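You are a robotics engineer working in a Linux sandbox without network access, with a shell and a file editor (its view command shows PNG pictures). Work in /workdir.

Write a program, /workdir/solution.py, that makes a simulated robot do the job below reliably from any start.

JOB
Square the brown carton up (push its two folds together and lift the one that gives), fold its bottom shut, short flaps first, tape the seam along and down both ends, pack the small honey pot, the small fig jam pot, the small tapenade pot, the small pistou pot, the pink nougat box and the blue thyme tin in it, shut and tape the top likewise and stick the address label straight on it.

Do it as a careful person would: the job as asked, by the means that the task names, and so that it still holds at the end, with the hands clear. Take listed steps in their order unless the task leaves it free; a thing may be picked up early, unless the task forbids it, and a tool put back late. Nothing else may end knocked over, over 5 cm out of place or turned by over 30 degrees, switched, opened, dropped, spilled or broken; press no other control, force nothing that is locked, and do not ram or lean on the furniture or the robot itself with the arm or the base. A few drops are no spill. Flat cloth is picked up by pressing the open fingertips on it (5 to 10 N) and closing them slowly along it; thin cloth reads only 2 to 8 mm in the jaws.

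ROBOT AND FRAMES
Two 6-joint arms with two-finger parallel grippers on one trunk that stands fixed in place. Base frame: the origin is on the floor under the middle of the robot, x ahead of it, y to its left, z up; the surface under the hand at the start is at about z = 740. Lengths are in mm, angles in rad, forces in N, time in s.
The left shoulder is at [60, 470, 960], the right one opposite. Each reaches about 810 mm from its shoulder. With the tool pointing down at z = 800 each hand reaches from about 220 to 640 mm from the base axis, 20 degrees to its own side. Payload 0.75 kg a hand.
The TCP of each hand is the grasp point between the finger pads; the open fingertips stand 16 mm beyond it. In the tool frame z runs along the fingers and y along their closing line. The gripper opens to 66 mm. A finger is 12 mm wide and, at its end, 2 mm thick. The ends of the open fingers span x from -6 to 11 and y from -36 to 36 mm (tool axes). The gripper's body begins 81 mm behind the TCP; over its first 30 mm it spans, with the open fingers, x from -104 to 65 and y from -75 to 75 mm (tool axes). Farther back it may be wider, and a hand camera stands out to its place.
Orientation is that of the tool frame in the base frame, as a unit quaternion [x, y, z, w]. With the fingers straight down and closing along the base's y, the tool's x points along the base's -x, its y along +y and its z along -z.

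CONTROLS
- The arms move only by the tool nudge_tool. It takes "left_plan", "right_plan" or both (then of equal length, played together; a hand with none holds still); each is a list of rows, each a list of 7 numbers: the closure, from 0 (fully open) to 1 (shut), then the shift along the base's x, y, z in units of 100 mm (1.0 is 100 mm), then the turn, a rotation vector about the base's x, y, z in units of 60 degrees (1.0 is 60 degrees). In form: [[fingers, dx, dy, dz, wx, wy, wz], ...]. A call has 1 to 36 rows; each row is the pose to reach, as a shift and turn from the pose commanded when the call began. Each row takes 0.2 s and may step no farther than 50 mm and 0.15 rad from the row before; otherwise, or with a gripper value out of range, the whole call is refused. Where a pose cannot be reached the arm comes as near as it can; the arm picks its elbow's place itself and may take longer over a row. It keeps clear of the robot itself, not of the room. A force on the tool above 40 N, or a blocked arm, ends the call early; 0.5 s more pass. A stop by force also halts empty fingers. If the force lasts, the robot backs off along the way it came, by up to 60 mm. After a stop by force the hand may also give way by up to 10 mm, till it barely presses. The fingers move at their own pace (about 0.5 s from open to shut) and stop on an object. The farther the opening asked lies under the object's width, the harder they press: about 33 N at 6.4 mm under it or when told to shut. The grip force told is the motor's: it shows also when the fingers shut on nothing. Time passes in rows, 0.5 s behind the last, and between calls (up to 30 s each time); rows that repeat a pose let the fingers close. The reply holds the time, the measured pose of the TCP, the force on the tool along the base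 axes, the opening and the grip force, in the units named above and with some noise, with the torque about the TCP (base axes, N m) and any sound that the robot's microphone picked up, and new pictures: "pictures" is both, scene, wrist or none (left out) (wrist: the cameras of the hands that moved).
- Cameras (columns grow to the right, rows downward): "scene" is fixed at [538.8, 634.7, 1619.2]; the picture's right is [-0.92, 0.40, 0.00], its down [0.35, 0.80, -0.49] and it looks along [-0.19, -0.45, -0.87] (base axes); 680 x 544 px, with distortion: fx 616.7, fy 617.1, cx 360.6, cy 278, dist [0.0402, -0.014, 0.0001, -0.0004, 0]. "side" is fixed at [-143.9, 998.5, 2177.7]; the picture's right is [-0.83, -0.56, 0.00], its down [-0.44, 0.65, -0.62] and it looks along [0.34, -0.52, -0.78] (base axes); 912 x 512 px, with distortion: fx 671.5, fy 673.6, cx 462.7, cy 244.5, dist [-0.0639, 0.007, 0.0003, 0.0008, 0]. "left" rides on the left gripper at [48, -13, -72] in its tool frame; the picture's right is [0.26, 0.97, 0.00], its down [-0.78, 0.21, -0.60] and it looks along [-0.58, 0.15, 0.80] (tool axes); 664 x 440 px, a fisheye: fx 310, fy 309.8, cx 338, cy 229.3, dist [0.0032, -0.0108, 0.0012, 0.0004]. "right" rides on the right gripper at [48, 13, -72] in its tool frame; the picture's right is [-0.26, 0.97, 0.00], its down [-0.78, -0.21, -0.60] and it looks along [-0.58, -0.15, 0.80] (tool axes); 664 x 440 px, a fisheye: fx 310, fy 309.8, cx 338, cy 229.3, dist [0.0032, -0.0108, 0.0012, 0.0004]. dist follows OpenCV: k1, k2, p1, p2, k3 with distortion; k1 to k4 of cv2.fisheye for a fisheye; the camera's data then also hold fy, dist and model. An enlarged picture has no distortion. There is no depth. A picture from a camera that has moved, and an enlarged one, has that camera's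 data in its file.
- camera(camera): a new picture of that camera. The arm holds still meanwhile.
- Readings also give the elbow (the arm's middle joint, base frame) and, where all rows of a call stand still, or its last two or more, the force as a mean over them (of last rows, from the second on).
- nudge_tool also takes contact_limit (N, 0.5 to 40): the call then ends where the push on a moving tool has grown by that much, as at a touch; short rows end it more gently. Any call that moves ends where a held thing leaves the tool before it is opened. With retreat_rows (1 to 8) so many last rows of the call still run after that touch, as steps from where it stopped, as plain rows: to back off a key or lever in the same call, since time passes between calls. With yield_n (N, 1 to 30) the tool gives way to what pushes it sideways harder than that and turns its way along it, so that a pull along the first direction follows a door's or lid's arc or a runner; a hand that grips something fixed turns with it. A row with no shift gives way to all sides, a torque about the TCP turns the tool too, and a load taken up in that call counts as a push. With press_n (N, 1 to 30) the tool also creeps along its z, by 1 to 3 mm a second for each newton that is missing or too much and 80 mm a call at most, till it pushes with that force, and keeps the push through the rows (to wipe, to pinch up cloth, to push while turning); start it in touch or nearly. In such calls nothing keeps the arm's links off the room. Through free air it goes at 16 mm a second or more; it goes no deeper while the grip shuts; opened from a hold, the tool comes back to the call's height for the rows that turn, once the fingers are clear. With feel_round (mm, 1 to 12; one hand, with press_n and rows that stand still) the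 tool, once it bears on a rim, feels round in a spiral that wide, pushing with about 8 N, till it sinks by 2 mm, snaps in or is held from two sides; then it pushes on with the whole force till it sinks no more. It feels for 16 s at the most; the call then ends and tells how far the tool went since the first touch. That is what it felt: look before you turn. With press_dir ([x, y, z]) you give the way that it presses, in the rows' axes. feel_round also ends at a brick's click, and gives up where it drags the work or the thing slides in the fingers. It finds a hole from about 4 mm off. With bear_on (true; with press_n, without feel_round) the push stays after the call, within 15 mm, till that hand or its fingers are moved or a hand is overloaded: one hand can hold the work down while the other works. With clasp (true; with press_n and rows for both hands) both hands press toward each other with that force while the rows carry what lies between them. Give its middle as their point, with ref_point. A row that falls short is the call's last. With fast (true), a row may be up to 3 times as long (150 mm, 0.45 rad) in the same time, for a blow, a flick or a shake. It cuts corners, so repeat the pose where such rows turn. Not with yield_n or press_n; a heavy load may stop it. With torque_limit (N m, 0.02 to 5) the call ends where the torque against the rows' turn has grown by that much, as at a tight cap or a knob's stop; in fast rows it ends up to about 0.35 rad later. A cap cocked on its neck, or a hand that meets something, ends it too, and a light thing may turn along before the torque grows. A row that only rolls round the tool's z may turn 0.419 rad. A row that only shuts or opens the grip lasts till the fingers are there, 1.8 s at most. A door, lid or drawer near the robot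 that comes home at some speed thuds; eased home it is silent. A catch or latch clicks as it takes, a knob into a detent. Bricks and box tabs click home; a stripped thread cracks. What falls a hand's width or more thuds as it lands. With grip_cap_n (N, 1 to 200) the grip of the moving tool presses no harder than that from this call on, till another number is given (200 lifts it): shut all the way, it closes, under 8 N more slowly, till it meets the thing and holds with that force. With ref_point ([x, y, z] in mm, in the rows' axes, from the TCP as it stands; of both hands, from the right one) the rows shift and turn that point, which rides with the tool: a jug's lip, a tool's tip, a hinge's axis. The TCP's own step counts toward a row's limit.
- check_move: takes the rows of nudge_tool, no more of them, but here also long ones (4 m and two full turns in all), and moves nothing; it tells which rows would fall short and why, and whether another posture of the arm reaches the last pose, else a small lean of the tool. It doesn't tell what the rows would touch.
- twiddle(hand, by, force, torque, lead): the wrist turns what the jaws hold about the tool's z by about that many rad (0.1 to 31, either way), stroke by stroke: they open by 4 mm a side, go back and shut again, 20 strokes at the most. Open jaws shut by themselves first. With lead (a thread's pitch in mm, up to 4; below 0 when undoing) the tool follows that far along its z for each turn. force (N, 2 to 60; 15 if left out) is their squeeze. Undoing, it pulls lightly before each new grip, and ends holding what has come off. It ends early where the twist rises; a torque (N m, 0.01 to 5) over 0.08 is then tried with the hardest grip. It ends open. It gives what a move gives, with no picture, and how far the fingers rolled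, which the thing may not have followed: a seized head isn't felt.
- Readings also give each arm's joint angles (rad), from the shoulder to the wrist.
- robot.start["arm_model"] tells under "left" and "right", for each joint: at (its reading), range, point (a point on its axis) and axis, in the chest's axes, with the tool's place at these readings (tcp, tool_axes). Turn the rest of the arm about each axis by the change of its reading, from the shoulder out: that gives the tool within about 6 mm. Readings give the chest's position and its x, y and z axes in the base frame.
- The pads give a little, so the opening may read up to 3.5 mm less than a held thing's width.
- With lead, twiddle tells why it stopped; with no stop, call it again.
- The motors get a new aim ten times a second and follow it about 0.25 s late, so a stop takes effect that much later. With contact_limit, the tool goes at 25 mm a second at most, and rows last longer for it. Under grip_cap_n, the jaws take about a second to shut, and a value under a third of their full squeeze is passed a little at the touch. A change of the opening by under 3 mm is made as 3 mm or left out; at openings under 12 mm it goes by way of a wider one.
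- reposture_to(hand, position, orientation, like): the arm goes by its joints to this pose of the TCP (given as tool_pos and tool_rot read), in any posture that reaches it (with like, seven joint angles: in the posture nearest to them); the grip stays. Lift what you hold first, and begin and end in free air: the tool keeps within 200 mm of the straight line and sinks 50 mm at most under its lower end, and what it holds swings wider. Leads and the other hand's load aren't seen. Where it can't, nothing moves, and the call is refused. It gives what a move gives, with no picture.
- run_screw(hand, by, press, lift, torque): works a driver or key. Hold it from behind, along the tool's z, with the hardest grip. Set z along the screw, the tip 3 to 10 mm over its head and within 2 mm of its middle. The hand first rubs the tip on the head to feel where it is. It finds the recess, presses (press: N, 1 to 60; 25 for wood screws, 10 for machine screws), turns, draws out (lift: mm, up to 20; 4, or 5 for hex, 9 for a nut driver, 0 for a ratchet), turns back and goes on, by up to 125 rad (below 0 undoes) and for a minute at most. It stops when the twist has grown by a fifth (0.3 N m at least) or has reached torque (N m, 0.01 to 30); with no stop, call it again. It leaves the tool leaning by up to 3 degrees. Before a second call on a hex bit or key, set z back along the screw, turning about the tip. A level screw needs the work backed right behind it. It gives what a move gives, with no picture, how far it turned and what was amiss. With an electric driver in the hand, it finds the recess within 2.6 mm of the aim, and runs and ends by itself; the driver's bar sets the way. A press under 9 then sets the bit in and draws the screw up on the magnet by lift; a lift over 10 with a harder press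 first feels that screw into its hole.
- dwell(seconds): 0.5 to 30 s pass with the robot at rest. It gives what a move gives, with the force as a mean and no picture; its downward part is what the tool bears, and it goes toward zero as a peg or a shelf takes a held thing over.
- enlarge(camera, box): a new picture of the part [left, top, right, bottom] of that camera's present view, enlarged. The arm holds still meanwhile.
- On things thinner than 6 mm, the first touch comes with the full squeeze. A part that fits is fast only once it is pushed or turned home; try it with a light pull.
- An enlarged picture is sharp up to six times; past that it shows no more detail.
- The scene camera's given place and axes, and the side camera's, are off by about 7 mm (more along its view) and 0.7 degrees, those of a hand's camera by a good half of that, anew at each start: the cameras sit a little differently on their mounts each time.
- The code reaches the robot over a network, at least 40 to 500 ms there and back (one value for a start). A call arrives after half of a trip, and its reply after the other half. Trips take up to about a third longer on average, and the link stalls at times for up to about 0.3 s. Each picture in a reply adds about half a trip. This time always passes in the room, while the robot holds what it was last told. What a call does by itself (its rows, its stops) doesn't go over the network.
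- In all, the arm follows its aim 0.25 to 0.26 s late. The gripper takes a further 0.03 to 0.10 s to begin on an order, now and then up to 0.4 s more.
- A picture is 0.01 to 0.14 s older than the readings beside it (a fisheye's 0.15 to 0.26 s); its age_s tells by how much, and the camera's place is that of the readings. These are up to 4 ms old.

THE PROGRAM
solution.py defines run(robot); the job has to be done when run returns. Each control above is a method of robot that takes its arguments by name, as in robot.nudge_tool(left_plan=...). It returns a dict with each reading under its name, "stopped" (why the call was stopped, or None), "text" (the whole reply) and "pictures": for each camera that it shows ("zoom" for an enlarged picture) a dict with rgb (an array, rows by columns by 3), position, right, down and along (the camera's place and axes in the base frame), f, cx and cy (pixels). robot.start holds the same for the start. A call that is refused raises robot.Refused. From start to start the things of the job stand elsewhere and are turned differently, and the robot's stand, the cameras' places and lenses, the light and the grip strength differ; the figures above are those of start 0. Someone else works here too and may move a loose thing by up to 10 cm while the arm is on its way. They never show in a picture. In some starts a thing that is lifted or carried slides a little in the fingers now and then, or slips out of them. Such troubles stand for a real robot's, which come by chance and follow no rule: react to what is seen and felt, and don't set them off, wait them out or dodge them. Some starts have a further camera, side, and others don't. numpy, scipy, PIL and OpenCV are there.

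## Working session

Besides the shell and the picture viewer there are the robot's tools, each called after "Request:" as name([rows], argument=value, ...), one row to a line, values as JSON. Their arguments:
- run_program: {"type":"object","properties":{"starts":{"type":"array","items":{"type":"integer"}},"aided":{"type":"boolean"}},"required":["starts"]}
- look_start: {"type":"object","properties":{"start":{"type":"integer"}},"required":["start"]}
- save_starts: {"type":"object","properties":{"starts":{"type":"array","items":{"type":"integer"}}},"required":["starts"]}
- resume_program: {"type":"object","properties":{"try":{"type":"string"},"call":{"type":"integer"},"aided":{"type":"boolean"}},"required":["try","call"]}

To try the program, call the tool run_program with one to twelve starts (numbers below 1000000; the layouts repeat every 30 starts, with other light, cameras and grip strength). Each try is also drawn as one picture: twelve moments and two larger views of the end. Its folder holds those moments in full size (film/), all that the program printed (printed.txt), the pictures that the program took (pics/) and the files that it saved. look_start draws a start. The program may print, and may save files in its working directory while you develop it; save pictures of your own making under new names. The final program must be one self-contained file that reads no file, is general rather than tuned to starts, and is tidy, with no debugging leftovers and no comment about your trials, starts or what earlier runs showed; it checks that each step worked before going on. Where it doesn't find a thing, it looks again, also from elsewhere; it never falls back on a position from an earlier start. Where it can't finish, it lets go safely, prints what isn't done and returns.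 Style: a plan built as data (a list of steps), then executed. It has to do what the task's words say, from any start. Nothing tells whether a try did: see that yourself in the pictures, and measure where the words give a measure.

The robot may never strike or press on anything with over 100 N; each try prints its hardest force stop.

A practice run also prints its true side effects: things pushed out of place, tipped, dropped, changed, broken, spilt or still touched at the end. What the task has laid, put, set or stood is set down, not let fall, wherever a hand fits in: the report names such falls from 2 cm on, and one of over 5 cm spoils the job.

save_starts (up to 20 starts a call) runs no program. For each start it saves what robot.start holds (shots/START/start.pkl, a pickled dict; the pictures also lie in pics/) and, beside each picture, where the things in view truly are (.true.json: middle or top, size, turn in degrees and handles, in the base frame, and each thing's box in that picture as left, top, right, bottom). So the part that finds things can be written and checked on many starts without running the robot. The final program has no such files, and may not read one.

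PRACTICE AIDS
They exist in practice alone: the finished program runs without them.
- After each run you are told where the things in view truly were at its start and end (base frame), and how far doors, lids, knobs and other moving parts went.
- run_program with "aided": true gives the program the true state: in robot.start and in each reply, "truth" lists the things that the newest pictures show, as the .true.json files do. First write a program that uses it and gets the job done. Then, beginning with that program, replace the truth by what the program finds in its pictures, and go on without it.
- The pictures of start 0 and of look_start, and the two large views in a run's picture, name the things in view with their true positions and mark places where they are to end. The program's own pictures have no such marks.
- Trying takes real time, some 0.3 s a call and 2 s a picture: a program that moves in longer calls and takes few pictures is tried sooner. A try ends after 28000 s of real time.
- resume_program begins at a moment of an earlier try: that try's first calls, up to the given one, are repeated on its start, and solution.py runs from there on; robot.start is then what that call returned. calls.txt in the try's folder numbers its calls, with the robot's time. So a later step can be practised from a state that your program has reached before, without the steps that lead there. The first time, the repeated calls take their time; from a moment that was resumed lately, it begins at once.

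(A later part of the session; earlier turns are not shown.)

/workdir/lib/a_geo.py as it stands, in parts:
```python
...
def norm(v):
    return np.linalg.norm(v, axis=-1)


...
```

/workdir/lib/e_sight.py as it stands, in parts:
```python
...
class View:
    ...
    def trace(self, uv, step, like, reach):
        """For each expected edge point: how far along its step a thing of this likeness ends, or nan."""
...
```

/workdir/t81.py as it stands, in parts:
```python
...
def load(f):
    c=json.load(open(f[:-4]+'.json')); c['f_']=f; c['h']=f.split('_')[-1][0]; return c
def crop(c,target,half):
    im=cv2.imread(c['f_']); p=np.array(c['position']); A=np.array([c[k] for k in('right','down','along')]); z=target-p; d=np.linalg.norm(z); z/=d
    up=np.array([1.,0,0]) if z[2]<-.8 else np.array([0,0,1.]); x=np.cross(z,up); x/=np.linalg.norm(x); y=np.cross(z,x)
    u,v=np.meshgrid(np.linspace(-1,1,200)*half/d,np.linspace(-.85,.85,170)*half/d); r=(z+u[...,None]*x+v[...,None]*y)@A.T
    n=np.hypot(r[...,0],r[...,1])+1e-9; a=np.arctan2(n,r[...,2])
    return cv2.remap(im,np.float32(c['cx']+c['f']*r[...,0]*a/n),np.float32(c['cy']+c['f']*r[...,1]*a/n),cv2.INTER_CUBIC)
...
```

View /workdir/v/a.png

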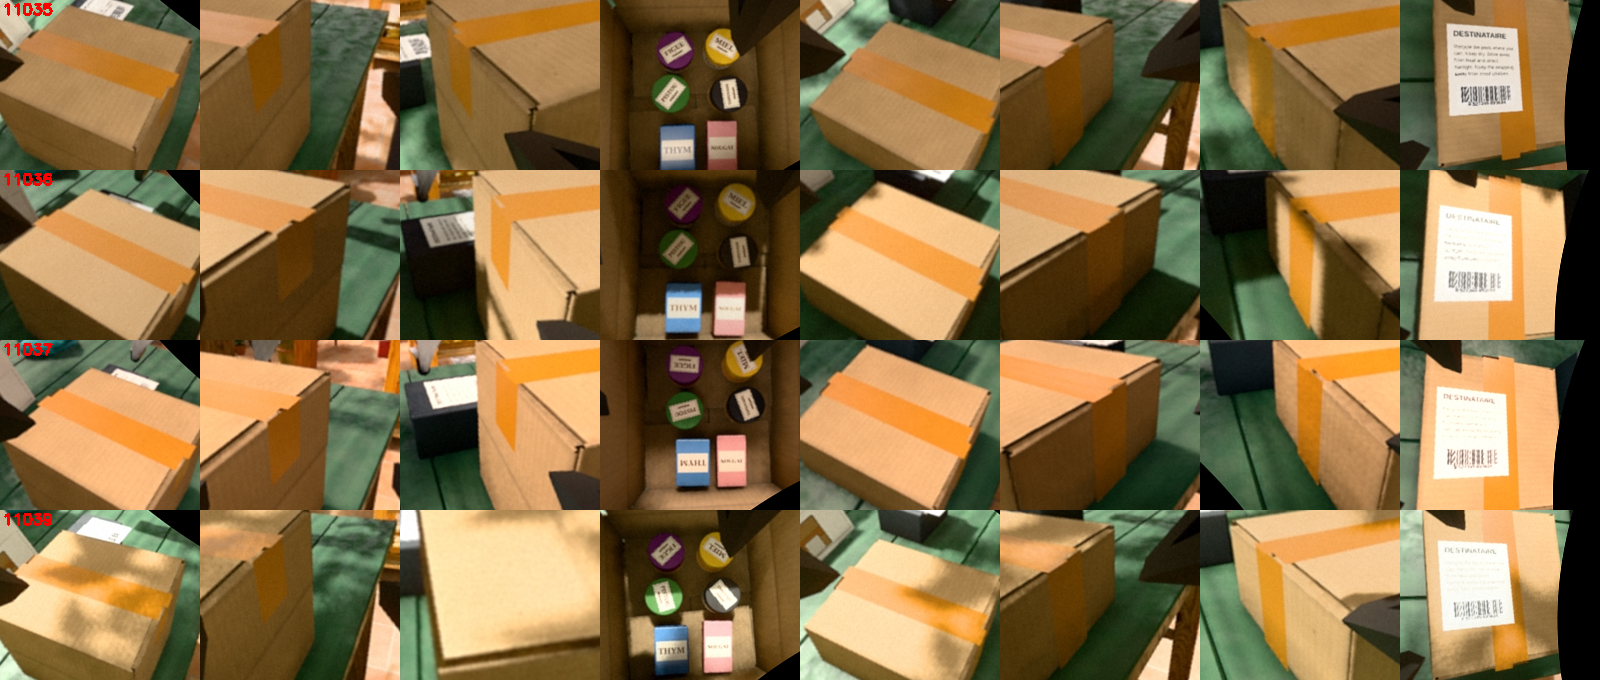

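```bash
cd /workdir; export OMP_NUM_THREADS=1
cat > t140.py <<'E'
import sys,glob,json,os,re,cv2,numpy as np
exec(open('t81.py').read().split('for s in sys.argv')[0])
s=sys.argv[2]
C=[load(f) for f in sorted(glob.glob('runs/%03d_start%s/pics/*.png'%(run,s))) if not os.path.basename(f).startswith('000')]
seq=''.join(c['h'] for c in C); M=[m for m in re.finditer('rr+(l{6,})',seq) if m.start()>15]
m=M[0]; cs=C[m.start(1):m.start(1)+14]
row=[crop(c,np.array([480,-42,900.]),130) for c in cs]
while len(row)%7: row.append(row[0]*0)
cv2.imwrite('v/a.png',np.vstack([np.hstack(row[i:i+7]) for i in range(0,len(row),7)]))
E
python3 t140.py 122 11039; cat lib/z_dev.py; cat mk3.sh; ls runs/130_start11028; sed -n 1,200p runs/130_start11028/printed.txt | cut -c1-200 | head -60
```

```text
import pickle, time, traceback
from scipy.optimize import least_squares
np.set_printoptions(precision=1, suppress=True, linewidth=200)
V = vec
def I(a): return str(np.round(np.array(a, float)).astype(int).tolist()).replace(' ', '')
class Dev(Job):
    class Blank: camera = (X, EYE3); free = np.ones((9, 9), np.float32); project = lambda s, p: 0 * p[:, :2] + 3
    def __init__(s, robot):
        s.n = 0; s.log = {}; s.metas = {}; s.top = False; s.gauge = np.zeros(3); s.step = 0; s.known = {}; s.tag = ''; s.trace = []
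        Job.__init__(s, robot); s.note({})
        if STATE:
            arms = STATE.pop('arms'); s.__dict__.update(STATE)
            for h in HANDS: s.arms[h].__dict__.update(arms[h])
            s.note({}); s.packed = set(s.packed); s.spots = s.spots or [p[:2] for p in s.goods.values()]
    def note(s, r):
        Job.note(s, r); T = s.last.get('truth') or []
        s.now = {t['name']: t for t in (T['things'] if isinstance(T, dict) else T)}; s.known.update(s.now)
    def call(s, name, **k):
        r = Job.call(s, name, **k); s.n += 1
        extra = [l for l in r['text'].split('\n') if l and not l.startswith(('stops so far', 'stopped in', 'clock', 'left_', 'right_', 'chest', 'left joints', 'right joints'))]
        s.trace.append(dict(n=s.n, step=s.step, name=name, t=s.last['clock'], extra=extra, truth=s.now, goal={h: a.goal for h, a in s.arms.items()}, lag={h: s.lag(h) for h in HANDS}, pose={h: a.pose() for h, a in s.arms.items()}, gap={h: a.gap for h, a in s.arms.items()}, force={h: s.last[h + '_ft_force'] for h in HANDS}, torque={h: s.last[h + '_ft_torque'] for h in HANDS}, rlag=s.lag('right', -GUN_HOLD @ GUN_GRIP), grasp={h: s.last[h + '_grasp_force'] for h in HANDS}))
        if r['stopped']: print(f'#{s.n} STOPPED', end=' ')
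        return r
    def go(s, *a, **k):
        Job.go(s, *a, **k); s.trace[-1].update(lag={h: s.lag(h) for h in HANDS}, rlag=s.lag('right', -GUN_HOLD @ GUN_GRIP))
    def lag(s, *a): return np.zeros(3) if DRY else Job.lag(s, *a)
    def save(s):
        s.log[s.n] = pickle.dumps({**{k: v for k, v in s.__dict__.items() if k not in ('robot', 'guesses', 'last', 'log', 'metas', 'trace', 'arms', 'carton', 'now')}, 'carton': s.carton and s.carton.__dict__, 'arms': {h: a.__dict__ for h, a in s.arms.items()}})
        if not DRY: pickle.dump(s.log, open('states.pkl', 'wb')); pickle.dump(s.metas, open('metas.pkl', 'wb')); pickle.dump(s.trace, open('trace.pkl', 'wb'))
    def view(s, hand):
        s.call('dwell', seconds=.5); pic = s.call('camera', camera=hand)['pictures'][hand]
        s.metas[s.n] = dict(h=hand, tag=s.tag, step=s.step, pic={k: v for k, v in pic.items() if k != 'rgb'}, truth=s.now, gauge=s.gauge, top=s.top, flat=s.flat, gun=s.gun, label=s.label, goods=dict(s.goods),
                            carton=s.carton and dict(s.carton.__dict__), **{k: {h: getattr(a, k) for h, a in s.arms.items()} for k in ('q', 'gap', 'errors', 'cargo', 'grip')})
        return Dev.Blank() if DRY else View(s.arms[hand], s.arms[OTHER[hand]], pic)
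    def rows(s, ways, step, turn, start='goal'):
        r = Job.rows(s, ways, step, turn, start)
        if start == 'goal': s.watch(r)
        return r
    def watch(s, rows):
        if not DRY: return
        Qs = {h: s.arms[h].follow(rows[h], s.arms[h].q) for h in rows}
        for h, Q in Qs.items():
            a = s.arms[h]; gap = 66 * (1 - rows[h][-1][2]) if not len(a.cargo) else 30; w = {}
            if ((Q < LIMITS[:, 0] + .03) | (Q > LIMITS[:, 1] - .03)).any() or abs(Q[:, 4]).min() < .25 or Q[:, 2].min() < .72 or abs(np.diff(Q, axis=0, prepend=a.q[None])).max() > .5: NEAR.append((s.step, h[0], 'LIMIT', int(np.degrees(min(np.minimum(Q - LIMITS[:, 0], LIMITS[:, 1] - Q).min(), abs(Q[:, 4]).min() - .25, Q[:, 2].min() - .72))), s.n, I(np.degrees(Q[[0, -1]]))))
            for name, bs in s.things.items():
                if name not in SKIP and name != PLAN[s.step][2].get('name') and (name, PLAN[s.step][1]) != ('gun', 'take_gun') and (name, PLAN[s.step][1]) != ('gun', 'stow_gun'):
                    d = a.room(Q, bs, gap).min()
                    if d < 8: NEAR.append((s.step, h[0], name, round(d), s.n, ''))
            o = OTHER[h]; d = min(a.room(Q[k:k + 1], s.arms[o].boxes(Qs[o][k] if o in Qs else None), gap).min() for k in range(0, len(Q), 2))
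            if d < 12 and PLAN[s.step][1] != 'tape': NEAR.append((s.step, h[0], 'arm', round(d), s.n, ''))
    # ---- truth in the calibrated frame
    def point(s, p): return rot(Z, s.gauge[2]) @ V(*p) + V(*s.gauge[:2], 0)
    def place(s, name, turn=0, off=(0, 0, 0)):
        t = s.known[name]; a = t['yaw'] + turn + s.gauge[2]; return V(*(s.point(t['centre']) + rot(Z, a) @ off)[:2], a)
    def true_carton(s, k):
        ends = ('top', 'bottom') if s.top else ('bottom', 'top'); W = dict(left='front', right='back', far='right' if s.top else 'left', near='left' if s.top else 'right'); T = s.now
        def make(x): return k.but(k.middle[:2] + x[:2], rot(Z, x[2]) @ k.axes, x[3])
        def res(x):
            c = make(x); r = [x / 1000]
            for n, w in W.items():
                t = T.get('brown carton' + (f' {w} wall' if w != 'front' else ''))
                if t: r.append(c.wall(n)[0] - s.point(t['centre']))
                for e, end in zip((1, -1), ends):
                    t = T.get(f'brown carton {w} {end} flap')
                    if t: r.append(c.flap(n, 0, e)[0] - s.point(t['pivot']))
            return np.concatenate(r)
        o = least_squares(res, np.zeros(4)); c = make(o.x)
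        return c.but(**{n: T[f'brown carton {w} {ends[0]} flap']['now'] for n, w in W.items() if f'brown carton {w} {ends[0]} flap' in T}), o.x, abs(o.fun).max(), len(o.fun) // 3 - 1
    def calibrate(s):
        if DRY:
            s.things['unknown'] = []; s.flat = s.place('brown carton', 90); s.things['carton'] = flat_boxes(s.flat); return
        s.tag = 'cal'; Job.calibrate(s)
        if not s.known: return
        t = s.place('brown carton', 90); s.gauge[2] = s.flat[2] - t[2]; s.gauge[:2] = s.flat[:2] - s.point(V(*t[:2], 0))[:2]
    def look(s, hand, *a):
        s.tag = 'look'; return Job.look(s, hand, *a)
    def other_end(s): Job.other_end(s); s.top = True
    def true_good(s, n):
        name = [m for m in s.known if n in m][0]; t = s.known[name]; p = s.place(name, 90 * (t['size'][0] < t['size'][1])); p[2] *= GOODS[n] is not POT; return p
def noted(tag, *args):
    if not DRY: m = G.metas[G.n]; m['tag'] = tag; m.setdefault('asked', []).append((tag, *args))
def near(p, place, span): return p if (abs(p - place)[:2] <= np.broadcast_to(span, 3)[:2]).all() else None
REAL = dict(flat=place_flat, carton=place_carton, gun=place_gun, label=place_label, good=place_good, tape=is_taped, aside=roller_aside)
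def report(what, f, name, true, lim=(5, 5, 2.5)):
    if f is None: print(f'({what} unseen #{G.n})', end=' ')
    elif any(name in n for n in G.now):
        e = f - true(); e[2] = wrap(e[2], 180)
        if (abs(e) > lim).any(): print(f'({what} err {I(e)} #{G.n})', end=' ')
    return f
def place_flat(view, place):
    noted('flat', place)
    return place if DRY else report('flat', REAL['flat'](view, place), 'carton back wall', lambda: G.place('brown carton', 90))
def place_carton(view, carton, guesses):
    noted('carton')
    if DRY: return carton
    c = REAL['carton'](view, carton, guesses)
    if c is None: print(f'(carton unseen #{G.n})', end=' '); return c
    d = np.r_[(c.middle - carton.middle)[:2], np.degrees(logm(c.axes @ carton.axes.T))[2], c.skew, [c.flaps[n] - carton.flaps[n] for n in FLAPS]]
    if (abs(d) > (20, 20, 5, 8, 9, 9, 6, 6)).any(): print(f'(carton off {I(d)})', end=' ')
    if G.now:
        t, x, r, n = G.true_carton(c); e = np.r_[-x[:3], c.skew - x[3], [c.flaps[n] - t.flaps[n] for n in FLAPS]]
        if n > 2 and (r > 6 or (abs(e) > (5, 6.5, 2.2, 4, 9, 9, 7, 7)).any()): print(f'(carton err {I(e)} res {r:.0f} #{G.n})', end=' ')
    return c
def place_gun(view, place, span):
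    noted('gun', place, span)
    if not DRY: return report('gun', REAL['gun'](view, place, span), 'tape gun', lambda: G.place('red tape gun', 0, (141.5, -50.5, 0)), (8, 8, 2.5))
    if 'red tape gun' not in G.known: G.known['red tape gun'] = dict(centre=V(*G.known['address label']['centre']) + (-52 - 40 * (SN % 3 - 1), -141, 0), yaw=0)
    return G.place('red tape gun', 0, (141.5, -50.5, 0))
def place_label(view, place, span, level=LABEL_TOP):
    noted('label', place, span, level)
    if DRY: return G.place('address label', 90) if level == LABEL_TOP else place
    f = report('label', REAL['label'](view, place, span, level), 'address label', lambda: G.place('address label', 90))
    if level != LABEL_TOP and f is not None: print('label', I(f - place), end=' ')
    return f
def place_good(view, name, place, span, foot):
    noted('good', name, place, span, foot)
    if DRY: return V(*place[:2], 0) if foot != BOARD else G.true_good(name)
    f = REAL['good'](view, name, place, span, foot)
    if f is None and span > 50 and name != PLAN[G.step][2].get('name'): return f
    if f is not None and foot != BOARD and norm(f[:2] - place[:2]) > 8: print(f'(in {I(f[:2] - place[:2])})', end=' ')
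    return report(name, f, name, lambda: G.true_good(name), (5, 5, 4))
REAL['fallen'] = place_fallen
def place_fallen(view, name, place, span, foot, lid):
    noted('fallen', name, place, span, foot, lid); f = REAL['fallen'](view, name, place, span, foot, lid); t = [t for n, t in G.now.items() if n.endswith(name)]
    print(f'<{span}#{G.n}', '-' if f is None else I(f[0] - G.point(t[0]['centre']) if t else f[0]) + I(10 * f[1][:, 2]), end='> '); return f
def is_taped(view, carton, part):
    noted('tape', part); ok = DRY or REAL['tape'](view, carton, part)
    if not ok: print(f'({part} unseen #{G.n})', end=' ')
    return ok
def roller_aside(view, carton, x, z, e):
    noted('roller', x, z)
    if DRY: return 6
    y = REAL['aside'](view, carton, x, z, e); k = G.now.get('red tape gun'); t = ''
    if k:
        R = G.arms['right'].pose()[1] @ GUN_GRIP.T; h = G.point(k['handles'][0]); d = unit(G.point(k['centre']) - h); w = unit(R[:, 2] - d * (R[:, 2] @ d)); u = rot(w, -10.36) @ d
        t = I((h + 234.5 * u - 33.5 * np.cross(w, u) - carton.at(0, 0, RIM + 14)) @ carton.axes)
    print(f'roller{y:.0f}{"?" * (y is e)}{t}', end=' '); return y
REAL['top'] = top_aside
def top_aside(view, carton):
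    noted('top')
    if DRY: return 0
    y = REAL['top'](view, carton); f = [t for n, t in G.now.items() if n in [f'brown carton {w} {"top" if G.top else "bottom"} flap' for w in ('front', 'back')]]
    t = np.mean([(lambda y: y - 48.5 * np.sign(y))(((G.point(t['centre']) - carton.middle) @ carton.axes)[1]) for t in f] or [99])
    print(f'sway{y:.0f}/{t:.0f}', end=' '); return y
NEAR = []; SKIP = ('carton', 'table')
def run(robot):
    global G
    G = g = Dev(robot)
    if isinstance(g.carton, dict): k = Carton((0, 0), EYE3); k.__dict__.update(g.carton); g.carton = k
    if STATE and 'holding' not in STATE: g.holding = PLAN[g.step][1] in ('take_gun', 'tape')
    try:
        for g.step in range(g.step, min(LAST + 1, len(PLAN))):
            g.save(); print(f'{g.step}#{g.n}', end=' ')
            if not g.attempt(*PLAN[g.step]):
                print('\nDRY TROUBLE' if DRY else 'GAVE UP', g.step, g.n); g.give_up(); g.n += .5; return
        g.step += 1; print(f'[end] #{g.n} {g.last["clock"]:.0f}s')
    finally: g.save()
#!/bin/bash
# mk3.sh LAST [run call start] : dev build into solution.py (extra overrides from exp/over.py)
cd /workdir; cat lib/[a-y]_*.py lib/z_dev.py > solution.py
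python3 - "$1" "$2" "$3" "$4" >> solution.py <<'P'
import sys,pickle,glob
print('DRY=False; LAST=%s'%sys.argv[1])
if not sys.argv[2]: print('STATE=None')
else:
    d=glob.glob('runs/%03d_start%s'%(int(sys.argv[2]),sys.argv[4]))[0]
    print('STATE=pickle.loads(%r)'%pickle.load(open(d+'/states.pkl','rb'))[int(sys.argv[3])])
P
[ -f exp/over.py ] && cat exp/over.py >> solution.py
true
calls.txt
film
film.png
metas.pkl
pics
printed.txt
solution.py
states.pkl
trace.pkl
0#0 1#56 2#65 3#80 (carton unseen #101) (carton unseen #104) (carton unseen #108) (carton off [4,-100,-2,7,0,0,-2,0]) (carton err [-1,-23,0,11,0,0,-3,0] res 51 #111) 4#111 #117 STOPPED Could not stand
(carton off [42,-36,19,12,0,0,2,0]) [end] #142 233s
```

View /workdir/v/a.png

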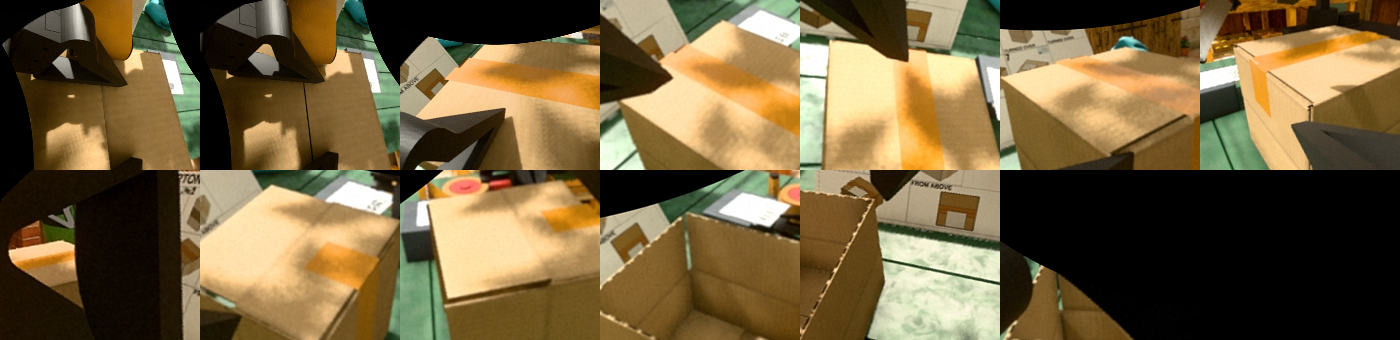

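```bash
cd /workdir; export OMP_NUM_THREADS=1; cat > t141.py <<'E'
import sys,pickle,numpy as np,glob
np.set_printoptions(precision=1,suppress=True,linewidth=200)
d=glob.glob('runs/%03d_start%s'%(int(sys.argv[1]),sys.argv[2]))[0]
T=pickle.load(open(d+'/trace.pkl','rb')); a,b=int(sys.argv[3]),int(sys.argv[4])
I=lambda a:str(np.round(np.array(a,float)).astype(int).tolist()).replace(' ','')
for t in T:
    if a<=t['n']<=b:
        tr=t['truth']; p,R=t['pose']['right'][:2]; tip=p+R@[0,-33,16]
        w=' '.join(f"{n.replace('brown carton','c').replace(' wall','')}{I(v['centre'])}"+(f"@{v['now']:.0f}" if 'now' in v else '') for n,v in tr.items() if n.startswith('brown carton') and 'flap' not in n)
        print(t['n'],t['name'][:5],'tip',I(tip),'tilt %.0f'%np.degrees(np.arctan2(R[1,2],-R[2,2])),'lag',I(t['lag']['right']),'F',I(t['force']['right']),w)
E
python3 t141.py 130 11028 88 112; echo; python3 t141.py 130 11031 88 103; ls runs/130_start11028/pics | sed -n '20,40p' | tr '\n' ' '
```

```text
023_right.png 028_right.json 028_right.png 032_right.json 032_right.png 038_left.json 038_left.png 043_left.json 043_left.png 048_left.json 048_left.png 051_left.json 051_left.png 056_left.json 056_left.png 061_left.json 061_left.png 065_left.json 065_left.png 071_right.json 071_right.png Traceback (most recent call last):
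  File "/workdir/t141.py", line 9, in <module>
    w=' '.join(f"{n.replace('brown carton','c').replace(' wall','')}{I(v['centre'])}"+(f"@{v['now']:.0f}" if 'now' in v else '') for n,v in tr.items() if n.startswith('brown carton') and 'flap' not in n)
  File "/workdir/t141.py", line 9, in <genexpr>
    w=' '.join(f"{n.replace('brown carton','c').replace(' wall','')}{I(v['centre'])}"+(f"@{v['now']:.0f}" if 'now' in v else '') for n,v in tr.items() if n.startswith('brown carton') and 'flap' not in n)
                                                                       ~^^^^^^^^^^
KeyError: 'centre'
Traceback (most recent call last):
  File "/workdir/t141.py", line 9, in <module>
    w=' '.join(f"{n.replace('brown carton','c').replace(' wall','')}{I(v['centre'])}"+(f"@{v['now']:.0f}" if 'now' in v else '') for n,v in tr.items() if n.startswith('brown carton') and 'flap' not in n)
  File "/workdir/t141.py", line 9, in <genexpr>
    w=' '.join(f"{n.replace('brown carton','c').replace(' wall','')}{I(v['centre'])}"+(f"@{v['now']:.0f}" if 'now' in v else '') for n,v in tr.items() if n.startswith('brown carton') and 'flap' not in n)
                                                                       ~^^^^^^^^^^
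KeyError: 'centre'
```

```bash
cd /workdir; export OMP_NUM_THREADS=1; sed -i "s/if n.startswith('brown carton') and 'flap' not in n)/if n.startswith('brown carton') and 'flap' not in n and 'centre' in v)/" t141.py; python3 t141.py 130 11028 88 112; echo; python3 t141.py 130 11031 88 103; python3 - <<'E'
import pickle
T=pickle.load(open('/workdir/runs/130_start11028/trace.pkl','rb'))
for n,v in T[92]['truth'].items():
    if 'carton' in n: print(n,{k:v[k] for k in v if k not in('box','name','boxes')})
E
```

```text
88 nudge tip [345,-199,768] tilt 15 lag [11,2,2] F [1,-13,-6] c[365,96,742] c back[366,-92,771]@172 c left[365,108,758]@8
89 nudge tip [337,-201,839] tilt 26 lag [3,3,1] F [5,-4,2] c[365,69,742] c back[362,-95,842]@150 c left[365,93,794]@30
90 nudge tip [337,-133,932] tilt 40 lag [5,0,0] F [-1,-8,21] c[363,-13,744] c left[364,88,843]@88 c back[361,-24,938]@92
91 nudge tip [335,-107,933] tilt 38 lag [3,-1,0] F [-1,-5,22] c[363,-12,743] c left[362,102,840]@94 c back[358,2,936]@86
92 nudge tip [334,-105,933] tilt 38 lag [2,1,0] F [-1,-4,22] c[363,-12,743] c back[358,3,936]@85 c left[362,102,839]@95
93 nudge tip [333,15,880] tilt 32 lag [2,-1,3] F [-5,-11,9] c[356,-13,743] c back[357,122,881]@45 c left[360,161,811]@135
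94 dwell tip [333,17,880] tilt 32 lag [3,0,3] F [-2,-7,9] c[356,-11,743] c back[357,124,881]@45 c left[360,163,811]@135
95 nudge tip [334,-147,932] tilt 79 lag [4,-192,60] F [2,2,0] c[355,8,744] c back[357,-38,932]@105 c left[358,92,837]@75
96 nudge tip [332,-158,928] tilt 80 lag [-1,1,-1] F [0,2,3] c[354,-1,743] c back[356,-50,930]@105 c left[357,81,837]@75
97 nudge tip [334,-186,985] tilt 60 lag [0,1,-1] F [1,0,-5] c[356,-96,768] c back[357,-80,961]@100 c left[358,15,838]@80
98 repos tip [334,-186,985] tilt 60 lag [1,1,-1] F [0,-1,-5] c[357,-98,768] c back[358,-81,961]@99 c left[359,14,838]@81
99 nudge tip [334,-186,985] tilt 60 lag [1,1,-1] F [0,0,-4] c[357,-98,768] c back[358,-81,961]@99 c left[359,14,838]@81
100 dwell tip [334,-186,985] tilt 60 lag [1,1,-1] F [1,-1,-4] c[357,-99,768] c back[358,-81,961]@99 c left[359,14,838]@81
101 camer tip [334,-186,985] tilt 60 lag [1,1,-1] F [1,-1,-4] c[357,-99,768] c back[358,-81,961]@99 c left[359,14,838]@81
102 repos tip [335,-186,986] tilt 60 lag [1,1,0] F [0,-1,-4] c[357,-98,768] c back[358,-81,961]@100 c left[360,14,838]@80
103 dwell tip [335,-186,986] tilt 60 lag [1,1,0] F [1,0,-5] c[358,-98,768] c back[358,-81,961]@100 c left[360,14,838]@80
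104 camer tip [335,-186,986] tilt 60 lag [1,1,0] F [1,0,-5] c[358,-98,768] c back[358,-81,961]@100 c left[360,14,838]@80
105 repos tip [335,-186,987] tilt 60 lag [1,1,1] F [1,-1,-3] c[358,-98,768] c back[358,-81,961]@100 c left[360,14,838]@80
106 repos tip [335,-186,987] tilt 60 lag [1,1,1] F [1,0,-4] c[358,-98,769] c back[359,-81,961]@100 c left[360,14,838]@80
107 dwell tip [335,-186,987] tilt 60 lag [1,1,1] F [1,0,-3] c[358,-98,769] c back[359,-81,962]@100 c left[360,14,838]@80
108 camer tip [335,-186,987] tilt 60 lag [1,1,1] F [1,0,-3] c[358,-98,769] c back[359,-81,962]@100 c right[357,-193,892]@80 c left[360,14,838]@80
109 repos tip [335,-186,987] tilt 60 lag [1,1,1] F [1,0,-3] c[358,-98,769] c back[359,-80,962]@100 c right[357,-193,893]@80 c left[360,14,838]@80
110 dwell tip [335,-186,987] tilt 60 lag [1,1,1] F [2,0,-4] c[358,-98,769] c back[359,-80,962]@100 c right[357,-192,893]@80 c left[360,14,838]@80
111 camer tip [335,-186,987] tilt 60 lag [1,1,1] F [2,0,-4] c[358,-98,769] c back[359,-80,962]@100 c left[360,14,838]@80
112 repos tip [335,-186,988] tilt 60 lag [1,1,2] F [1,-2,-2] c[359,-98,769] c back[359,-80,962]@100 c left[360,14,838]@80

88 nudge tip [385,-168,768] tilt 15 lag [8,4,3] F [1,-12,-4] c[387,124,742] c right[386,-76,754]@7 c back[386,-65,770]@173 c left[387,135,758]@7
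89 nudge tip [378,-179,838] tilt 26 lag [1,3,0] F [7,-4,2] c[387,89,742] c back[382,-76,840]@150 c right[381,-99,789]@30 c left[388,113,793]@30
90 nudge tip [379,-131,931] tilt 40 lag [2,1,-1] F [-5,-8,21] c[384,-12,744] c left[388,88,843]@87 c back[383,-26,937]@93 c right[379,-126,838]@87
91 nudge tip [379,-108,932] tilt 38 lag [2,-2,0] F [-4,-7,20] c[384,-12,742] c left[388,100,838]@93 c back[384,-3,935]@87 c right[380,-114,839]@93
92 nudge tip [379,-107,932] tilt 38 lag [2,-1,0] F [-2,-6,21] c[384,-12,742] c back[384,-2,935]@87 c right[379,-114,839]@93 c left[388,100,838]@93
93 nudge tip [376,16,879] tilt 32 lag [-3,-1,2] F [-8,-10,6] c[380,-16,742] c back[383,119,880]@45 c right[379,-55,812]@135 c left[383,158,809]@135
94 dwell tip [377,16,878] tilt 32 lag [-2,0,2] F [-3,-6,7] c[380,-15,742] c back[383,120,880]@45 c right[380,-54,812]@135 c left[383,159,809]@135
95 nudge tip [378,-148,932] tilt 80 lag [-3,-194,61] F [6,3,-1] c[380,-20,742] c back[380,-43,934]@97 c right[379,-138,838]@83
96 nudge tip [377,-158,931] tilt 80 lag [0,0,1] F [2,1,3] c[380,-20,742] c back[380,-53,933]@100 c right[378,-143,837]@80
97 nudge tip [375,-185,985] tilt 60 lag [-1,1,-1] F [-1,-1,-5] c[380,-20,742] c back[380,-55,932]@101 c right[378,-144,837]@79
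98 repos tip [375,-186,985] tilt 60 lag [-1,1,-1] F [0,-1,-5] c[380,-20,742] c back[380,-55,932]@101 c right[378,-144,837]@79
99 nudge tip [375,-186,985] tilt 60 lag [-1,1,0] F [1,-1,-4] c[380,-20,742] c back[380,-55,932]@101 c right[378,-144,837]@79
100 dwell tip [375,-186,986] tilt 60 lag [-1,1,0] F [2,0,-5] c[380,-20,742] c back[380,-55,932]@101 c right[378,-144,837]@79
101 camer tip [375,-186,986] tilt 60 lag [-1,1,0] F [2,0,-5] c[380,-20,742] c back[380,-55,932]@101 c right[378,-144,837]@79
102 repos tip [376,-186,986] tilt 60 lag [-1,1,1] F [2,0,-4] c[380,-20,742] c back[380,-55,932]@101 c right[378,-144,837]@79
103 repos tip [376,-185,987] tilt 60 lag [-1,1,1] F [2,0,-3] c[380,-20,742] c left[381,69,837]@79 c back[380,-55,932]@101 c right[378,-144,837]@79
brown carton {'centre': [356.0, -13.0, 743.0], 'size': [210.0, 91.0, 4.0], 'yaw': -92.0, 'tilt': 2, 'foot_top_z': [740.0, 746.0]}
brown carton inside {'top': [313.0, -11.0, 839.0], 'size': [198.0, 178.0], 'yaw': -92.0}
brown carton back wall {'centre': [357.0, 122.0, 881.0], 'moves': 'turns', 'axis': [-1.0, 0.04, -0.03], 'pivot': [353.0, 17.0, 879.0], 'now': 45.0, 'shut_open': [90.0, 0.0]}
brown carton back bottom flap {'centre': [263.0, 125.0, 878.0], 'handles': [[222.0, 93.0, 877.0]], 'moves': 'turns', 'axis': [-0.04, -1.0, 0.0], 'pivot': [311.0, 124.0, 880.0], 'now': 0.0, 'shut_open': [90.0, 0.0]}
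brown carton back top flap {'centre': [450.0, 119.0, 883.0], 'handles': [[490.0, 117.0, 884.0]], 'moves': 'turns', 'axis': [0.04, 1.0, 0.0], 'pivot': [402.0, 120.0, 882.0], 'now': 0.0, 'shut_open': [90.0, 0.0]}
brown carton right bottom flap {'centre': [262.0, -48.0, 811.0], 'handles': [[223.0, -69.0, 788.0]], 'moves': 'turns', 'axis': [-0.01, -0.71, -0.71], 'pivot': [311.0, -50.0, 812.0], 'now': -0.3, 'shut_open': [90.0, 0.0]}
brown carton left wall {'centre': [360.0, 161.0, 811.0], 'moves': 'turns', 'axis': [-1.0, 0.04, -0.03], 'pivot': [360.0, 227.0, 879.0], 'now': 135.0, 'shut_open': [90.0, 0.0]}
brown carton right top flap {'centre': [442.0, -55.0, 816.0], 'handles': [[482.0, -56.0, 817.0]], 'moves': 'turns', 'axis': [0.01, 0.71, 0.71], 'pivot': [394.0, -53.0, 814.0], 'now': -0.0, 'shut_open': [90.0, 0.0]}
brown carton left bottom flap {'centre': [270.0, 164.0, 808.0], 'handles': [[231.0, 187.0, 829.0]], 'moves': 'turns', 'axis': [0.01, 0.71, 0.71], 'pivot': [318.0, 162.0, 810.0], 'now': 0.3, 'shut_open': [90.0, 0.0]}
```

```bash
cd /workdir; export OMP_NUM_THREADS=1; awk '/^STATE=/{f=1;next} f' runs/129_start11028/solution.py | cut -c1-220; echo ------; awk '/^STATE=/{f=1;next} f' runs/128_start11028/solution.py | cut -c1-220; echo -----; python3 t141.py 128 11028 80 110 | cut -c1-170; echo; python3 t141.py 129 11028 80 110 | cut -c1-170; sed -n '/def go(/,/def travel/p' lib/c_rig.py
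```

```text
def tell(s, tag):
    r = s.call('camera', camera='side'); T = s.now
    print(tag, [(n[13:17], I(t['centre']), t.get('now'), t.get('tilt')) for n, t in T.items() if n in ('brown carton', 'brown carton right wall')], s.last['right_ft_force'], I(s.lag('right')), I(np.degrees(s.arms['right'
def square(s):
    arm = s.arms['right']
    def hands(*state, **more): return s.squaring(s.flat, s.along, *state, **more)
    s.flat[2] = 0; s.forget_goals(HANDS)
    d = arm.pose()[0] - hands(135.5)['right'][0]; print('d', I(d)); s.flat[0] += d[0] - 2
    p, R, _, push = hands(135.5, 3, .089 * 62 + cos(135.5))['right']
    arm.goal, arm.push = (p, R), push; arm.command = arm.read_pose(arm.lead(arm.joints(p, R, arm.q), push))
    def fold(a, bend, up, tilt):
        p, R, g, push = hands(a, 0, bend, up=(0, up))['right']
        return (*tip_at(p + R @ vec(0, -33, 16), rot(X, tilt) @ DOWN, 0, (0, -33, 16))[:3], push)
    for w in ((130, 3, 1, 37), (115, 1, 1, 52), (100, 0, 1, 66), (92, 0, 1, 74), (85, 0, 1, 80), (78, 0, 1, 80)):
        s.go(right=fold(*w), step=6); tell(s, w[0])
    s.go(right=fold(72, 0, 30, 80), step=6); tell(s, 'away')
Dev.square = square
------
def tell(s, tag):
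    r = s.call('camera', camera='side'); T = s.now
    print(tag, [(n[13:17], I(t['centre']), t.get('now'), t.get('tilt')) for n, t in T.items() if n in ('brown carton', 'brown carton right wall')], s.last['right_ft_force'], I(s.lag('right')), I(s.lag('left')))
_go = Dev.go
def go(s, *a, **k):
    _go(s, *a, **k); tell(s, f"{s.n}{'L' if 'left' in k else 'R'}")
Dev.go = go
_sc = Dev.see_carton
def see_carton(s, h):
    c = _sc(s, h); print('SEEN', I(c.middle), round(c.skew)); return c
Dev.see_carton = see_carton
def square(s):
    arm = s.arms['right']
    def hands(*state, **more): return s.squaring(s.flat, s.along, *state, **more)
    s.flat[2] = 0; s.forget_goals(HANDS)
    d = arm.pose()[0] - hands(135.5)['right'][0]; print('d', I(d)); s.flat[0] += d[0] - 2
    p, R, _, push = hands(135.5, 3, .089 * 62 + cos(135.5))['right']
    arm.goal, arm.push = (p, R), push; arm.command = arm.read_pose(arm.lead(arm.joints(p, R, arm.q), push))
    s.let_spring_back()
Dev.square = square
-----
81 nudge tip [331,-156,929] tilt 39 lag [-2,3,-5] F [5,6,-1] c[354,-105,744] c back[354,-47,929]@73 c right[353,-183,839]@107 c left[354,30,834]@107
82 camer tip [331,-156,929] tilt 39 lag [-2,3,-5] F [5,6,-1] c[354,-105,744] c back[353,-47,929]@73 c right[353,-183,839]@107 c left[354,30,834]@107
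83 repos tip [331,-156,929] tilt 39 lag [-2,3,-5] F [6,5,-1] c[353,-106,744] c back[353,-48,928]@73 c right[353,-183,839]@107 c left[353,30,834]@107
84 nudge tip [331,-156,928] tilt 39 lag [-2,2,-5] F [5,4,-2] c[353,-107,744] c back[353,-48,928]@73 c right[353,-184,839]@107 c left[353,29,834]@107
85 camer tip [331,-156,928] tilt 39 lag [-2,2,-5] F [5,4,-2] c[353,-107,744] c back[353,-48,928]@73 c right[353,-184,839]@107 c left[353,29,834]@107
86 dwell tip [331,-156,928] tilt 39 lag [-2,2,-5] F [4,5,-2] c[353,-107,744] c back[353,-48,928]@73 c right[353,-184,839]@107 c left[353,29,834]@107
87 camer tip [331,-156,928] tilt 39 lag [-2,2,-5] F [4,5,-2] c[353,-107,744] c back[353,-48,928]@73 c right[353,-184,839]@107 c left[353,29,834]@107
88 nudge tip [332,-66,924] tilt 34 lag [-1,1,-4] F [-4,-7,-1] c[354,-56,751] c back[354,42,917]@64 c right[353,-113,844]@116 c left[356,99,824]@116
89 camer tip [332,-66,924] tilt 34 lag [-1,1,-4] F [-4,-7,-1] c[354,-56,751] c back[354,42,917]@64 c right[353,-113,844]@116 c left[356,99,824]@116
90 nudge tip [333,-65,924] tilt 34 lag [-1,2,-4] F [-4,-6,-1] c[355,-56,751] c back[354,43,917]@64 c right[353,-113,844]@116 c left[356,100,824]@116
91 camer tip [333,-65,924] tilt 34 lag [-1,2,-4] F [-4,-6,-1] c[355,-56,751] c back[354,43,917]@64 c right[353,-113,844]@116 c left[356,100,824]@116
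92 repos tip [332,-65,924] tilt 34 lag [-1,2,-4] F [-4,-6,-2] c[355,-56,751] c back[354,43,917]@64 c right[353,-112,844]@116 c left[356,100,824]@116
93 nudge tip [333,-65,925] tilt 34 lag [0,2,-3] F [-4,-4,1] c[355,-55,751] c back[354,43,917]@64 c left[356,100,824]@116 c right[353,-112,844]@116
94 camer tip [333,-65,925] tilt 34 lag [0,2,-3] F [-4,-4,1] c[355,-55,751] c back[354,43,917]@64 c left[356,100,824]@116 c right[353,-112,844]@116
95 nudge tip [326,-81,946] tilt 33 lag [-7,5,-12] F [7,13,-7] c[347,-79,763] c back[347,26,926]@69 c left[346,78,822]@111 c right[347,-131,867]@111
96 camer tip [326,-81,946] tilt 33 lag [-7,5,-12] F [7,13,-7] c[347,-79,763] c back[347,25,926]@69 c left[346,78,822]@111 c right[347,-131,867]@111
97 nudge tip [330,-86,952] tilt 34 lag [-3,1,-5] F [5,7,-1] c[352,-79,765] c back[352,20,931]@71 c right[351,-133,872]@109 c left[353,75,824]@109
98 camer tip [330,-86,952] tilt 34 lag [-3,1,-5] F [5,7,-1] c[352,-79,765] c back[352,20,931]@71 c right[351,-133,872]@109 c left[353,75,824]@109
99 repos tip [330,-86,953] tilt 34 lag [-3,1,-5] F [4,5,-2] c[352,-79,765] c back[352,20,931]@72 c right[351,-133,872]@108 c left[353,75,824]@108
100 nudge tip [330,-86,953] tilt 34 lag [-3,0,-5] F [4,6,-2] c[352,-79,765] c back[352,20,931]@72 c right[351,-133,872]@108 c left[353,75,824]@108
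101 camer tip [330,-86,953] tilt 34 lag [-3,0,-5] F [4,6,-2] c[352,-79,765] c back[352,20,931]@72 c right[351,-133,872]@108 c left[353,75,824]@108
102 dwell tip [330,-86,953] tilt 34 lag [-3,0,-4] F [2,4,-2] c[352,-79,765] c back[352,20,931]@72 c right[351,-133,872]@108 c left[353,75,824]@108
103 camer tip [330,-86,953] tilt 34 lag [-3,0,-4] F [2,4,-2] c[352,-79,765] c back[352,20,931]@72 c right[351,-133,872]@108 c left[353,75,824]@108
104 nudge tip [331,-181,976] tilt 38 lag [-2,4,-2] F [6,5,0] c[355,-144,769] c back[353,-76,951]@84 c right[354,-213,888]@96 c left[354,-7,832]@96
105 camer tip [331,-181,976] tilt 38 lag [-2,4,-2] F [6,5,0] c[355,-144,769] c back[353,-76,951]@84 c right[354,-213,888]@96 c left[354,-7,832]@96

81 nudge tip [331,6,884] tilt 37 lag [-2,3,-6] F [5,8,-1] c[353,-16,742] c back[352,114,884]@47 c right[353,-57,814]@133 c left[352,155,812]@133
82 camer tip [331,6,884] tilt 37 lag [-2,3,-6] F [5,8,-1] c[353,-16,742] c back[352,114,884]@47 c right[353,-57,814]@133 c left[352,155,812]@133
83 nudge tip [331,-36,914] tilt 52 lag [-2,2,-3] F [5,7,-1] c[353,-16,742] c back[353,72,914]@62 c right[354,-79,829]@118 c left[352,134,827]@118
84 camer tip [331,-36,914] tilt 52 lag [-2,2,-3] F [5,7,-1] c[353,-16,742] c back[353,72,914]@62 c right[354,-79,829]@118 c left[352,134,827]@118
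85 nudge tip [331,-83,930] tilt 66 lag [-2,3,-1] F [4,4,-1] c[353,-17,742] c back[353,26,931]@77 c right[354,-102,837]@103 c left[352,112,836]@103
86 camer tip [331,-83,930] tilt 66 lag [-2,3,-1] F [4,4,-1] c[353,-17,742] c back[353,26,931]@77 c right[354,-102,837]@103 c left[352,111,836]@103
87 nudge tip [333,-110,934] tilt 74 lag [0,2,0] F [0,2,5] c[354,-17,742] c back[353,-1,935]@85 c right[354,-116,839]@95 c left[352,98,838]@95
88 camer tip [333,-110,934] tilt 74 lag [0,2,0] F [0,2,5] c[354,-17,742] c back[353,-1,935]@85 c right[354,-116,839]@95 c left[352,98,838]@95
89 nudge tip [333,-134,934] tilt 80 lag [0,2,0] F [0,1,7] c[354,-17,742] c back[354,-24,935]@92 c right[355,-127,839]@88 c left[352,86,839]@88
90 camer tip [333,-134,934] tilt 80 lag [0,2,0] F [0,1,7] c[354,-17,742] c back[354,-24,935]@92 c right[355,-127,839]@88 c left[353,86,839]@88
91 nudge tip [333,-156,932] tilt 81 lag [0,2,1] F [5,3,0] c[354,-17,742] c back[354,-46,933]@99 c right[355,-138,837]@81 c left[353,75,838]@81
92 camer tip [333,-156,932] tilt 81 lag [0,2,1] F [5,3,0] c[354,-17,742] c back[354,-46,933]@99 c right[355,-138,837]@81 c left[353,75,838]@81
93 nudge tip [333,-177,949] tilt 80 lag [0,1,-5] F [4,4,-4] c[354,-17,742] c back[354,-51,932]@100 c right[355,-140,837]@80
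94 camer tip [333,-177,949] tilt 80 lag [0,1,-5] F [4,4,-4] c[354,-17,742] c back[354,-51,932]@100 c right[355,-140,837]@80
    def go(self, step=25, turn=6, hold=0, limits=None, **ways):
        """Move through waypoints on straight lines."""
        rows = self.rows({h: w if isinstance(w, list) else [w] for h, w in ways.items()}, step, turn)
        commands = {}
        for h in ways:
            arm, commands[h] = self.arms[h], []
            rows[h] += rows[h][-1:] * hold
            q = arm.joints(*arm.goal, arm.q)
            for p, R, grip, push in rows[h]:
                q, old = arm.joints(p, R, q), q
                arm.sense = np.clip(arm.sense + (q - old) / np.radians(.04), -1, 1)
                commands[h].append((*arm.read_pose(arm.lead(q, push)), grip))
        commands = self.rows(commands, 48, 8.3, 'command')
        for first in range(0, len(commands[h]), 36):
            plans, ends = {}, {}
            for h in ways:
                arm, part = self.arms[h], commands[h][first:first + 36]
                plans[h + '_plan'] = [[float(grip), *((p - arm.command[0]) / 100).tolist(),
                                       *(logm(R @ arm.command[1].T) / np.radians(60)).tolist()] for p, R, grip, _ in part]
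                ends[h], arm.grip = part[-1][:2], part[-1][2]
            self.move('nudge_tool', ends, **plans, **(limits or {}))
        for h in ways:
            self.arms[h].goal, self.arms[h].push = rows[h][-1][:2], rows[h][-1][3]

    def shift(self, hand, by, grip=None, **options):
        self.go(**{hand: (self.arms[hand].goal[0] + by, None, grip, NO_PUSH)}, **options)

    def lag(self, hand, point=(0, 0, 0)):
        """Where a point of the tool is, from where it was sent: a hand that meets something stays behind."""
        (p, R), (goal, axes) = self.arms[hand].pose(), self.arms[hand].goal
        return p - goal + (R - axes) @ point

    def withdraw(self, hand):
        """Let go of anything but a load, and draw the hand back along its fingers or upward till it is clear."""
        arm, boxes, options = self.arms[hand], self.obstacles(hand), []
        p, R = arm.pose()
        squeezing = not len(arm.cargo) and arm.gap > 66 * (1 - arm.grip) + 1
        self.go(**{hand: (p, R, max(0, 1 - (arm.gap + 12) / 66) if squeezing else arm.grip, NO_PUSH)}, hold=2)
        for way in (-R[:, 2], unit(1.01 * Z - R[:, 2]), Z):
            poses, room = [], []
            while len(poses) < 12 and (not room or room[-1] < 35):
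                pose = (p + 20 * way * len(poses), R)
                try:
                    room.append(arm.room(arm.follow([pose], arm.q), boxes).min())
                except Trouble:
                    break
                poses.append(pose)
            options.append((min(room[1:] or room) + min(room[-1], 35) - len(room) / 4, poses[-1]))
        self.go(**{hand: max(options, key=lambda o: o[0])[1]}, step=12)

    def settle(self, *hands):
        """Take out what the hands are off their goals in free air."""
        for h in hands:
            arm = self.arms[h]
            arm.trim += .8 * (arm.q - arm.joints(*arm.goal, arm.q))
        self.go(**{h: (None, None) for h in hands})
```

```bash
cd /workdir; export OMP_NUM_THREADS=1; cat > t142.py <<'E'
import sys,pickle,numpy as np,glob
for d in sorted(glob.glob('runs/%03d_start*'%int(sys.argv[1]))):
    T=pickle.load(open(d+'/trace.pkl','rb')); out=[]
    for t in T:
        v=t['truth'].get('brown carton back wall')
        if t['step']==3 and v and t['name'] in('nudge_tool','dwell') and v['now']<176:
            p,R=t['pose']['right'][:2]; tip=p+R@[0,-33,16]; e=tip-np.array(v['pivot']); a=np.array(v['axis']); a/=np.linalg.norm(a); e-=a*(e@a)
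            if np.linalg.norm(e)<40: out.append('%d:(%.0f,%.0f)'%(180-v['now'],e[1],e[2]))
    print(d[-5:],' '.join(out[:12]))
E
python3 t142.py 130; python3 t142.py 123; ls -d runs/0[0-9][0-9]_start*/trace.pkl runs/1*_start*/trace.pkl | cut -d_ -f1 | uniq -c | awk '$1>3' | tail -12
```

```text
10024 7:(-3,1) 30:(-3,1) 86:(-5,-1) 93:(-5,-2) 93:(-5,-2) 135:(-3,0) 135:(-4,1) 83:(-5,1) 79:(-5,0)
11028 7:(-2,-1) 30:(-2,-1) 87:(-4,-1) 94:(-4,-1) 94:(-4,-1) 135:(-3,1) 135:(-3,1) 74:(-4,0) 75:(-4,-1) 80:(-4,-0) 80:(-4,0) 80:(-4,0)
11031 7:(2,0) 29:(2,0) 86:(-0,-2) 92:(-1,-1) 92:(-0,-1) 135:(2,1) 135:(1,0) 83:(0,0) 79:(-0,-0)
11037 7:(4,-1) 30:(4,-1) 86:(2,-2) 93:(2,-1) 93:(2,-1) 135:(3,1) 135:(3,1) 82:(2,0) 78:(2,0)
t9000 7:(3,-1) 30:(3,-1) 86:(2,-1) 93:(2,-0) 93:(2,-1) 135:(4,0) 135:(3,1) 82:(2,1) 79:(2,1)
t9005 7:(1,0) 30:(0,0) 87:(-0,-1) 93:(-0,-1) 94:(-0,-0) 135:(1,1) 135:(1,1) 91:(-30,-0)
11028 7:(-2,-2) 30:(-2,-1) 87:(-4,-1) 94:(-5,-1) 95:(-5,-1) 135:(-2,1) 135:(-2,2)
      5 runs/064
      4 runs/065
      4 runs/066
      8 runs/067
      6 runs/073
      6 runs/079
      6 runs/081
      6 runs/083
      8 runs/084
      9 runs/085
     10 runs/092
      6 runs/130
```

```bash
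cd /workdir; export OMP_NUM_THREADS=1; for r in 124 125 126 127; do echo == $r; ls -d runs/${r}_*; awk '/^STATE=/{f=1;next} f' runs/${r}_start11028/solution.py | cut -c1-200 | tail -12; cut -c1-150 runs/${r}_start11028/printed.txt | head -14; done; grep -n -A22 'def let_spring_back' runs/127_start11028/solution.py | cut -c1-220
```

```text
== 124
runs/124_start11028
{'clock': 154.7, 'left_tool_pos': [326.6, 304.1, 985.4], 'left_ft_force': [0.8, -1.2, -2.4], 'right_tool_pos': [332.7, 40.7, 912.3], 'right_ft_force':
brown carton [358.0, -11.0, 743.0] -90.0 None 2
Traceback (most recent call last):
  File "solution.py", line 8, in run
    if 'carton' in t['name'] and 'flap' not in t['name']: print(t['name'], t['centre'], t.get('yaw'), t.get('now'), t.get('tilt'))
                                                                           ~^^^^^^^^^^
KeyError: 'centre'
== 125
runs/125_start11028
{'clock': 162.2, 'right_tool_pos': [335.7, -138.3, 965.3], 'right_ft_force': [5.8, 5.1, -1.8]}
[('', [357.0, -109.0, 745.0], -91.0, None, 2), ('inside', None, -91.0, None, None), ('back wall', [357.0, -49.0, 930.0], None, 73.9, None), ('right wa
[('', [356.0, -109.0, 746.0], -90.0, None, 2), ('inside', None, -90.0, None, None), ('back wall', [357.0, -50.0, 930.0], None, 74.0, None), ('right wa
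[('', [356.0, -110.0, 746.0], -90.0, None, 2), ('inside', None, -90.0, None, None), ('back wall', [357.0, -50.0, 930.0], None, 73.9, None), ('right wa
== 126
runs/126_start11028
== 127
runs/127_start11028
    tell(s, 'back')
    p, R = arm.goal; tip = p + R @ vec(0, -33, 16); axes = frame(s.flat)[1]
    s.go(right=[tip_at(tip, axes @ rot(X, t) @ DOWN, 0, (0, -33, 16)) for t in (28, 15, 3)], step=6)
    tell(s, 'level')
    p, R = arm.goal; other = p + R @ vec(0, 33, 16)
    s.go(right=tip_at(other, axes @ rot(X, -12) @ DOWN, 0, (0, 33, 16)), step=6)
    tell(s, 'lever')
    s.go(right=hands(76, off=(0, 20), up=(0, 50))['right'], step=12)
    tell(s, 'away')
    s.expect(Carton((s.flat[0], SQUARED_Y), rot(Z, s.flat[2]) @ LYING))
    c = s.see_carton('left'); print(I(c.middle), c.skew)
Dev.square = square
3#80 d [4,-1,3]
back [('', '[355,-67,747]', None, 3), ('righ', '[354,-141,844]', 107.3, None)] [5.0, 6.8, -1.3] [0,3,-4] [43,8,107,40,44,15]
level [('', '[353,-143,772]', None, 16), ('righ', '[351,-176,870]', 120.2, None)] [-5.3, -6.8, -2.2] [-3,4,-3] [56,24,78,2,75,51]
lever [('', '[355,-147,776]', None, 19), ('righ', '[355,-177,878]', 118.4, None)] [-5.5, -10.5, -2.7] [-1,2,-3] [59,34,60,-6,95,55]
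away [('', '[355,-147,776]', None, 19), ('righ', '[355,-177,878]', 118.4, None)] [5.5, 4.9, 0.3] [0,1,-3] [34,-3,112,39,53,12]
(carton off [-3,-24,0,-13,2,2,0,2]) (carton err [-1,36,0,19,0,3,-1,2] res 52 #92) [355,-38,836] -13.03231610360197
[end] #92 170s
```

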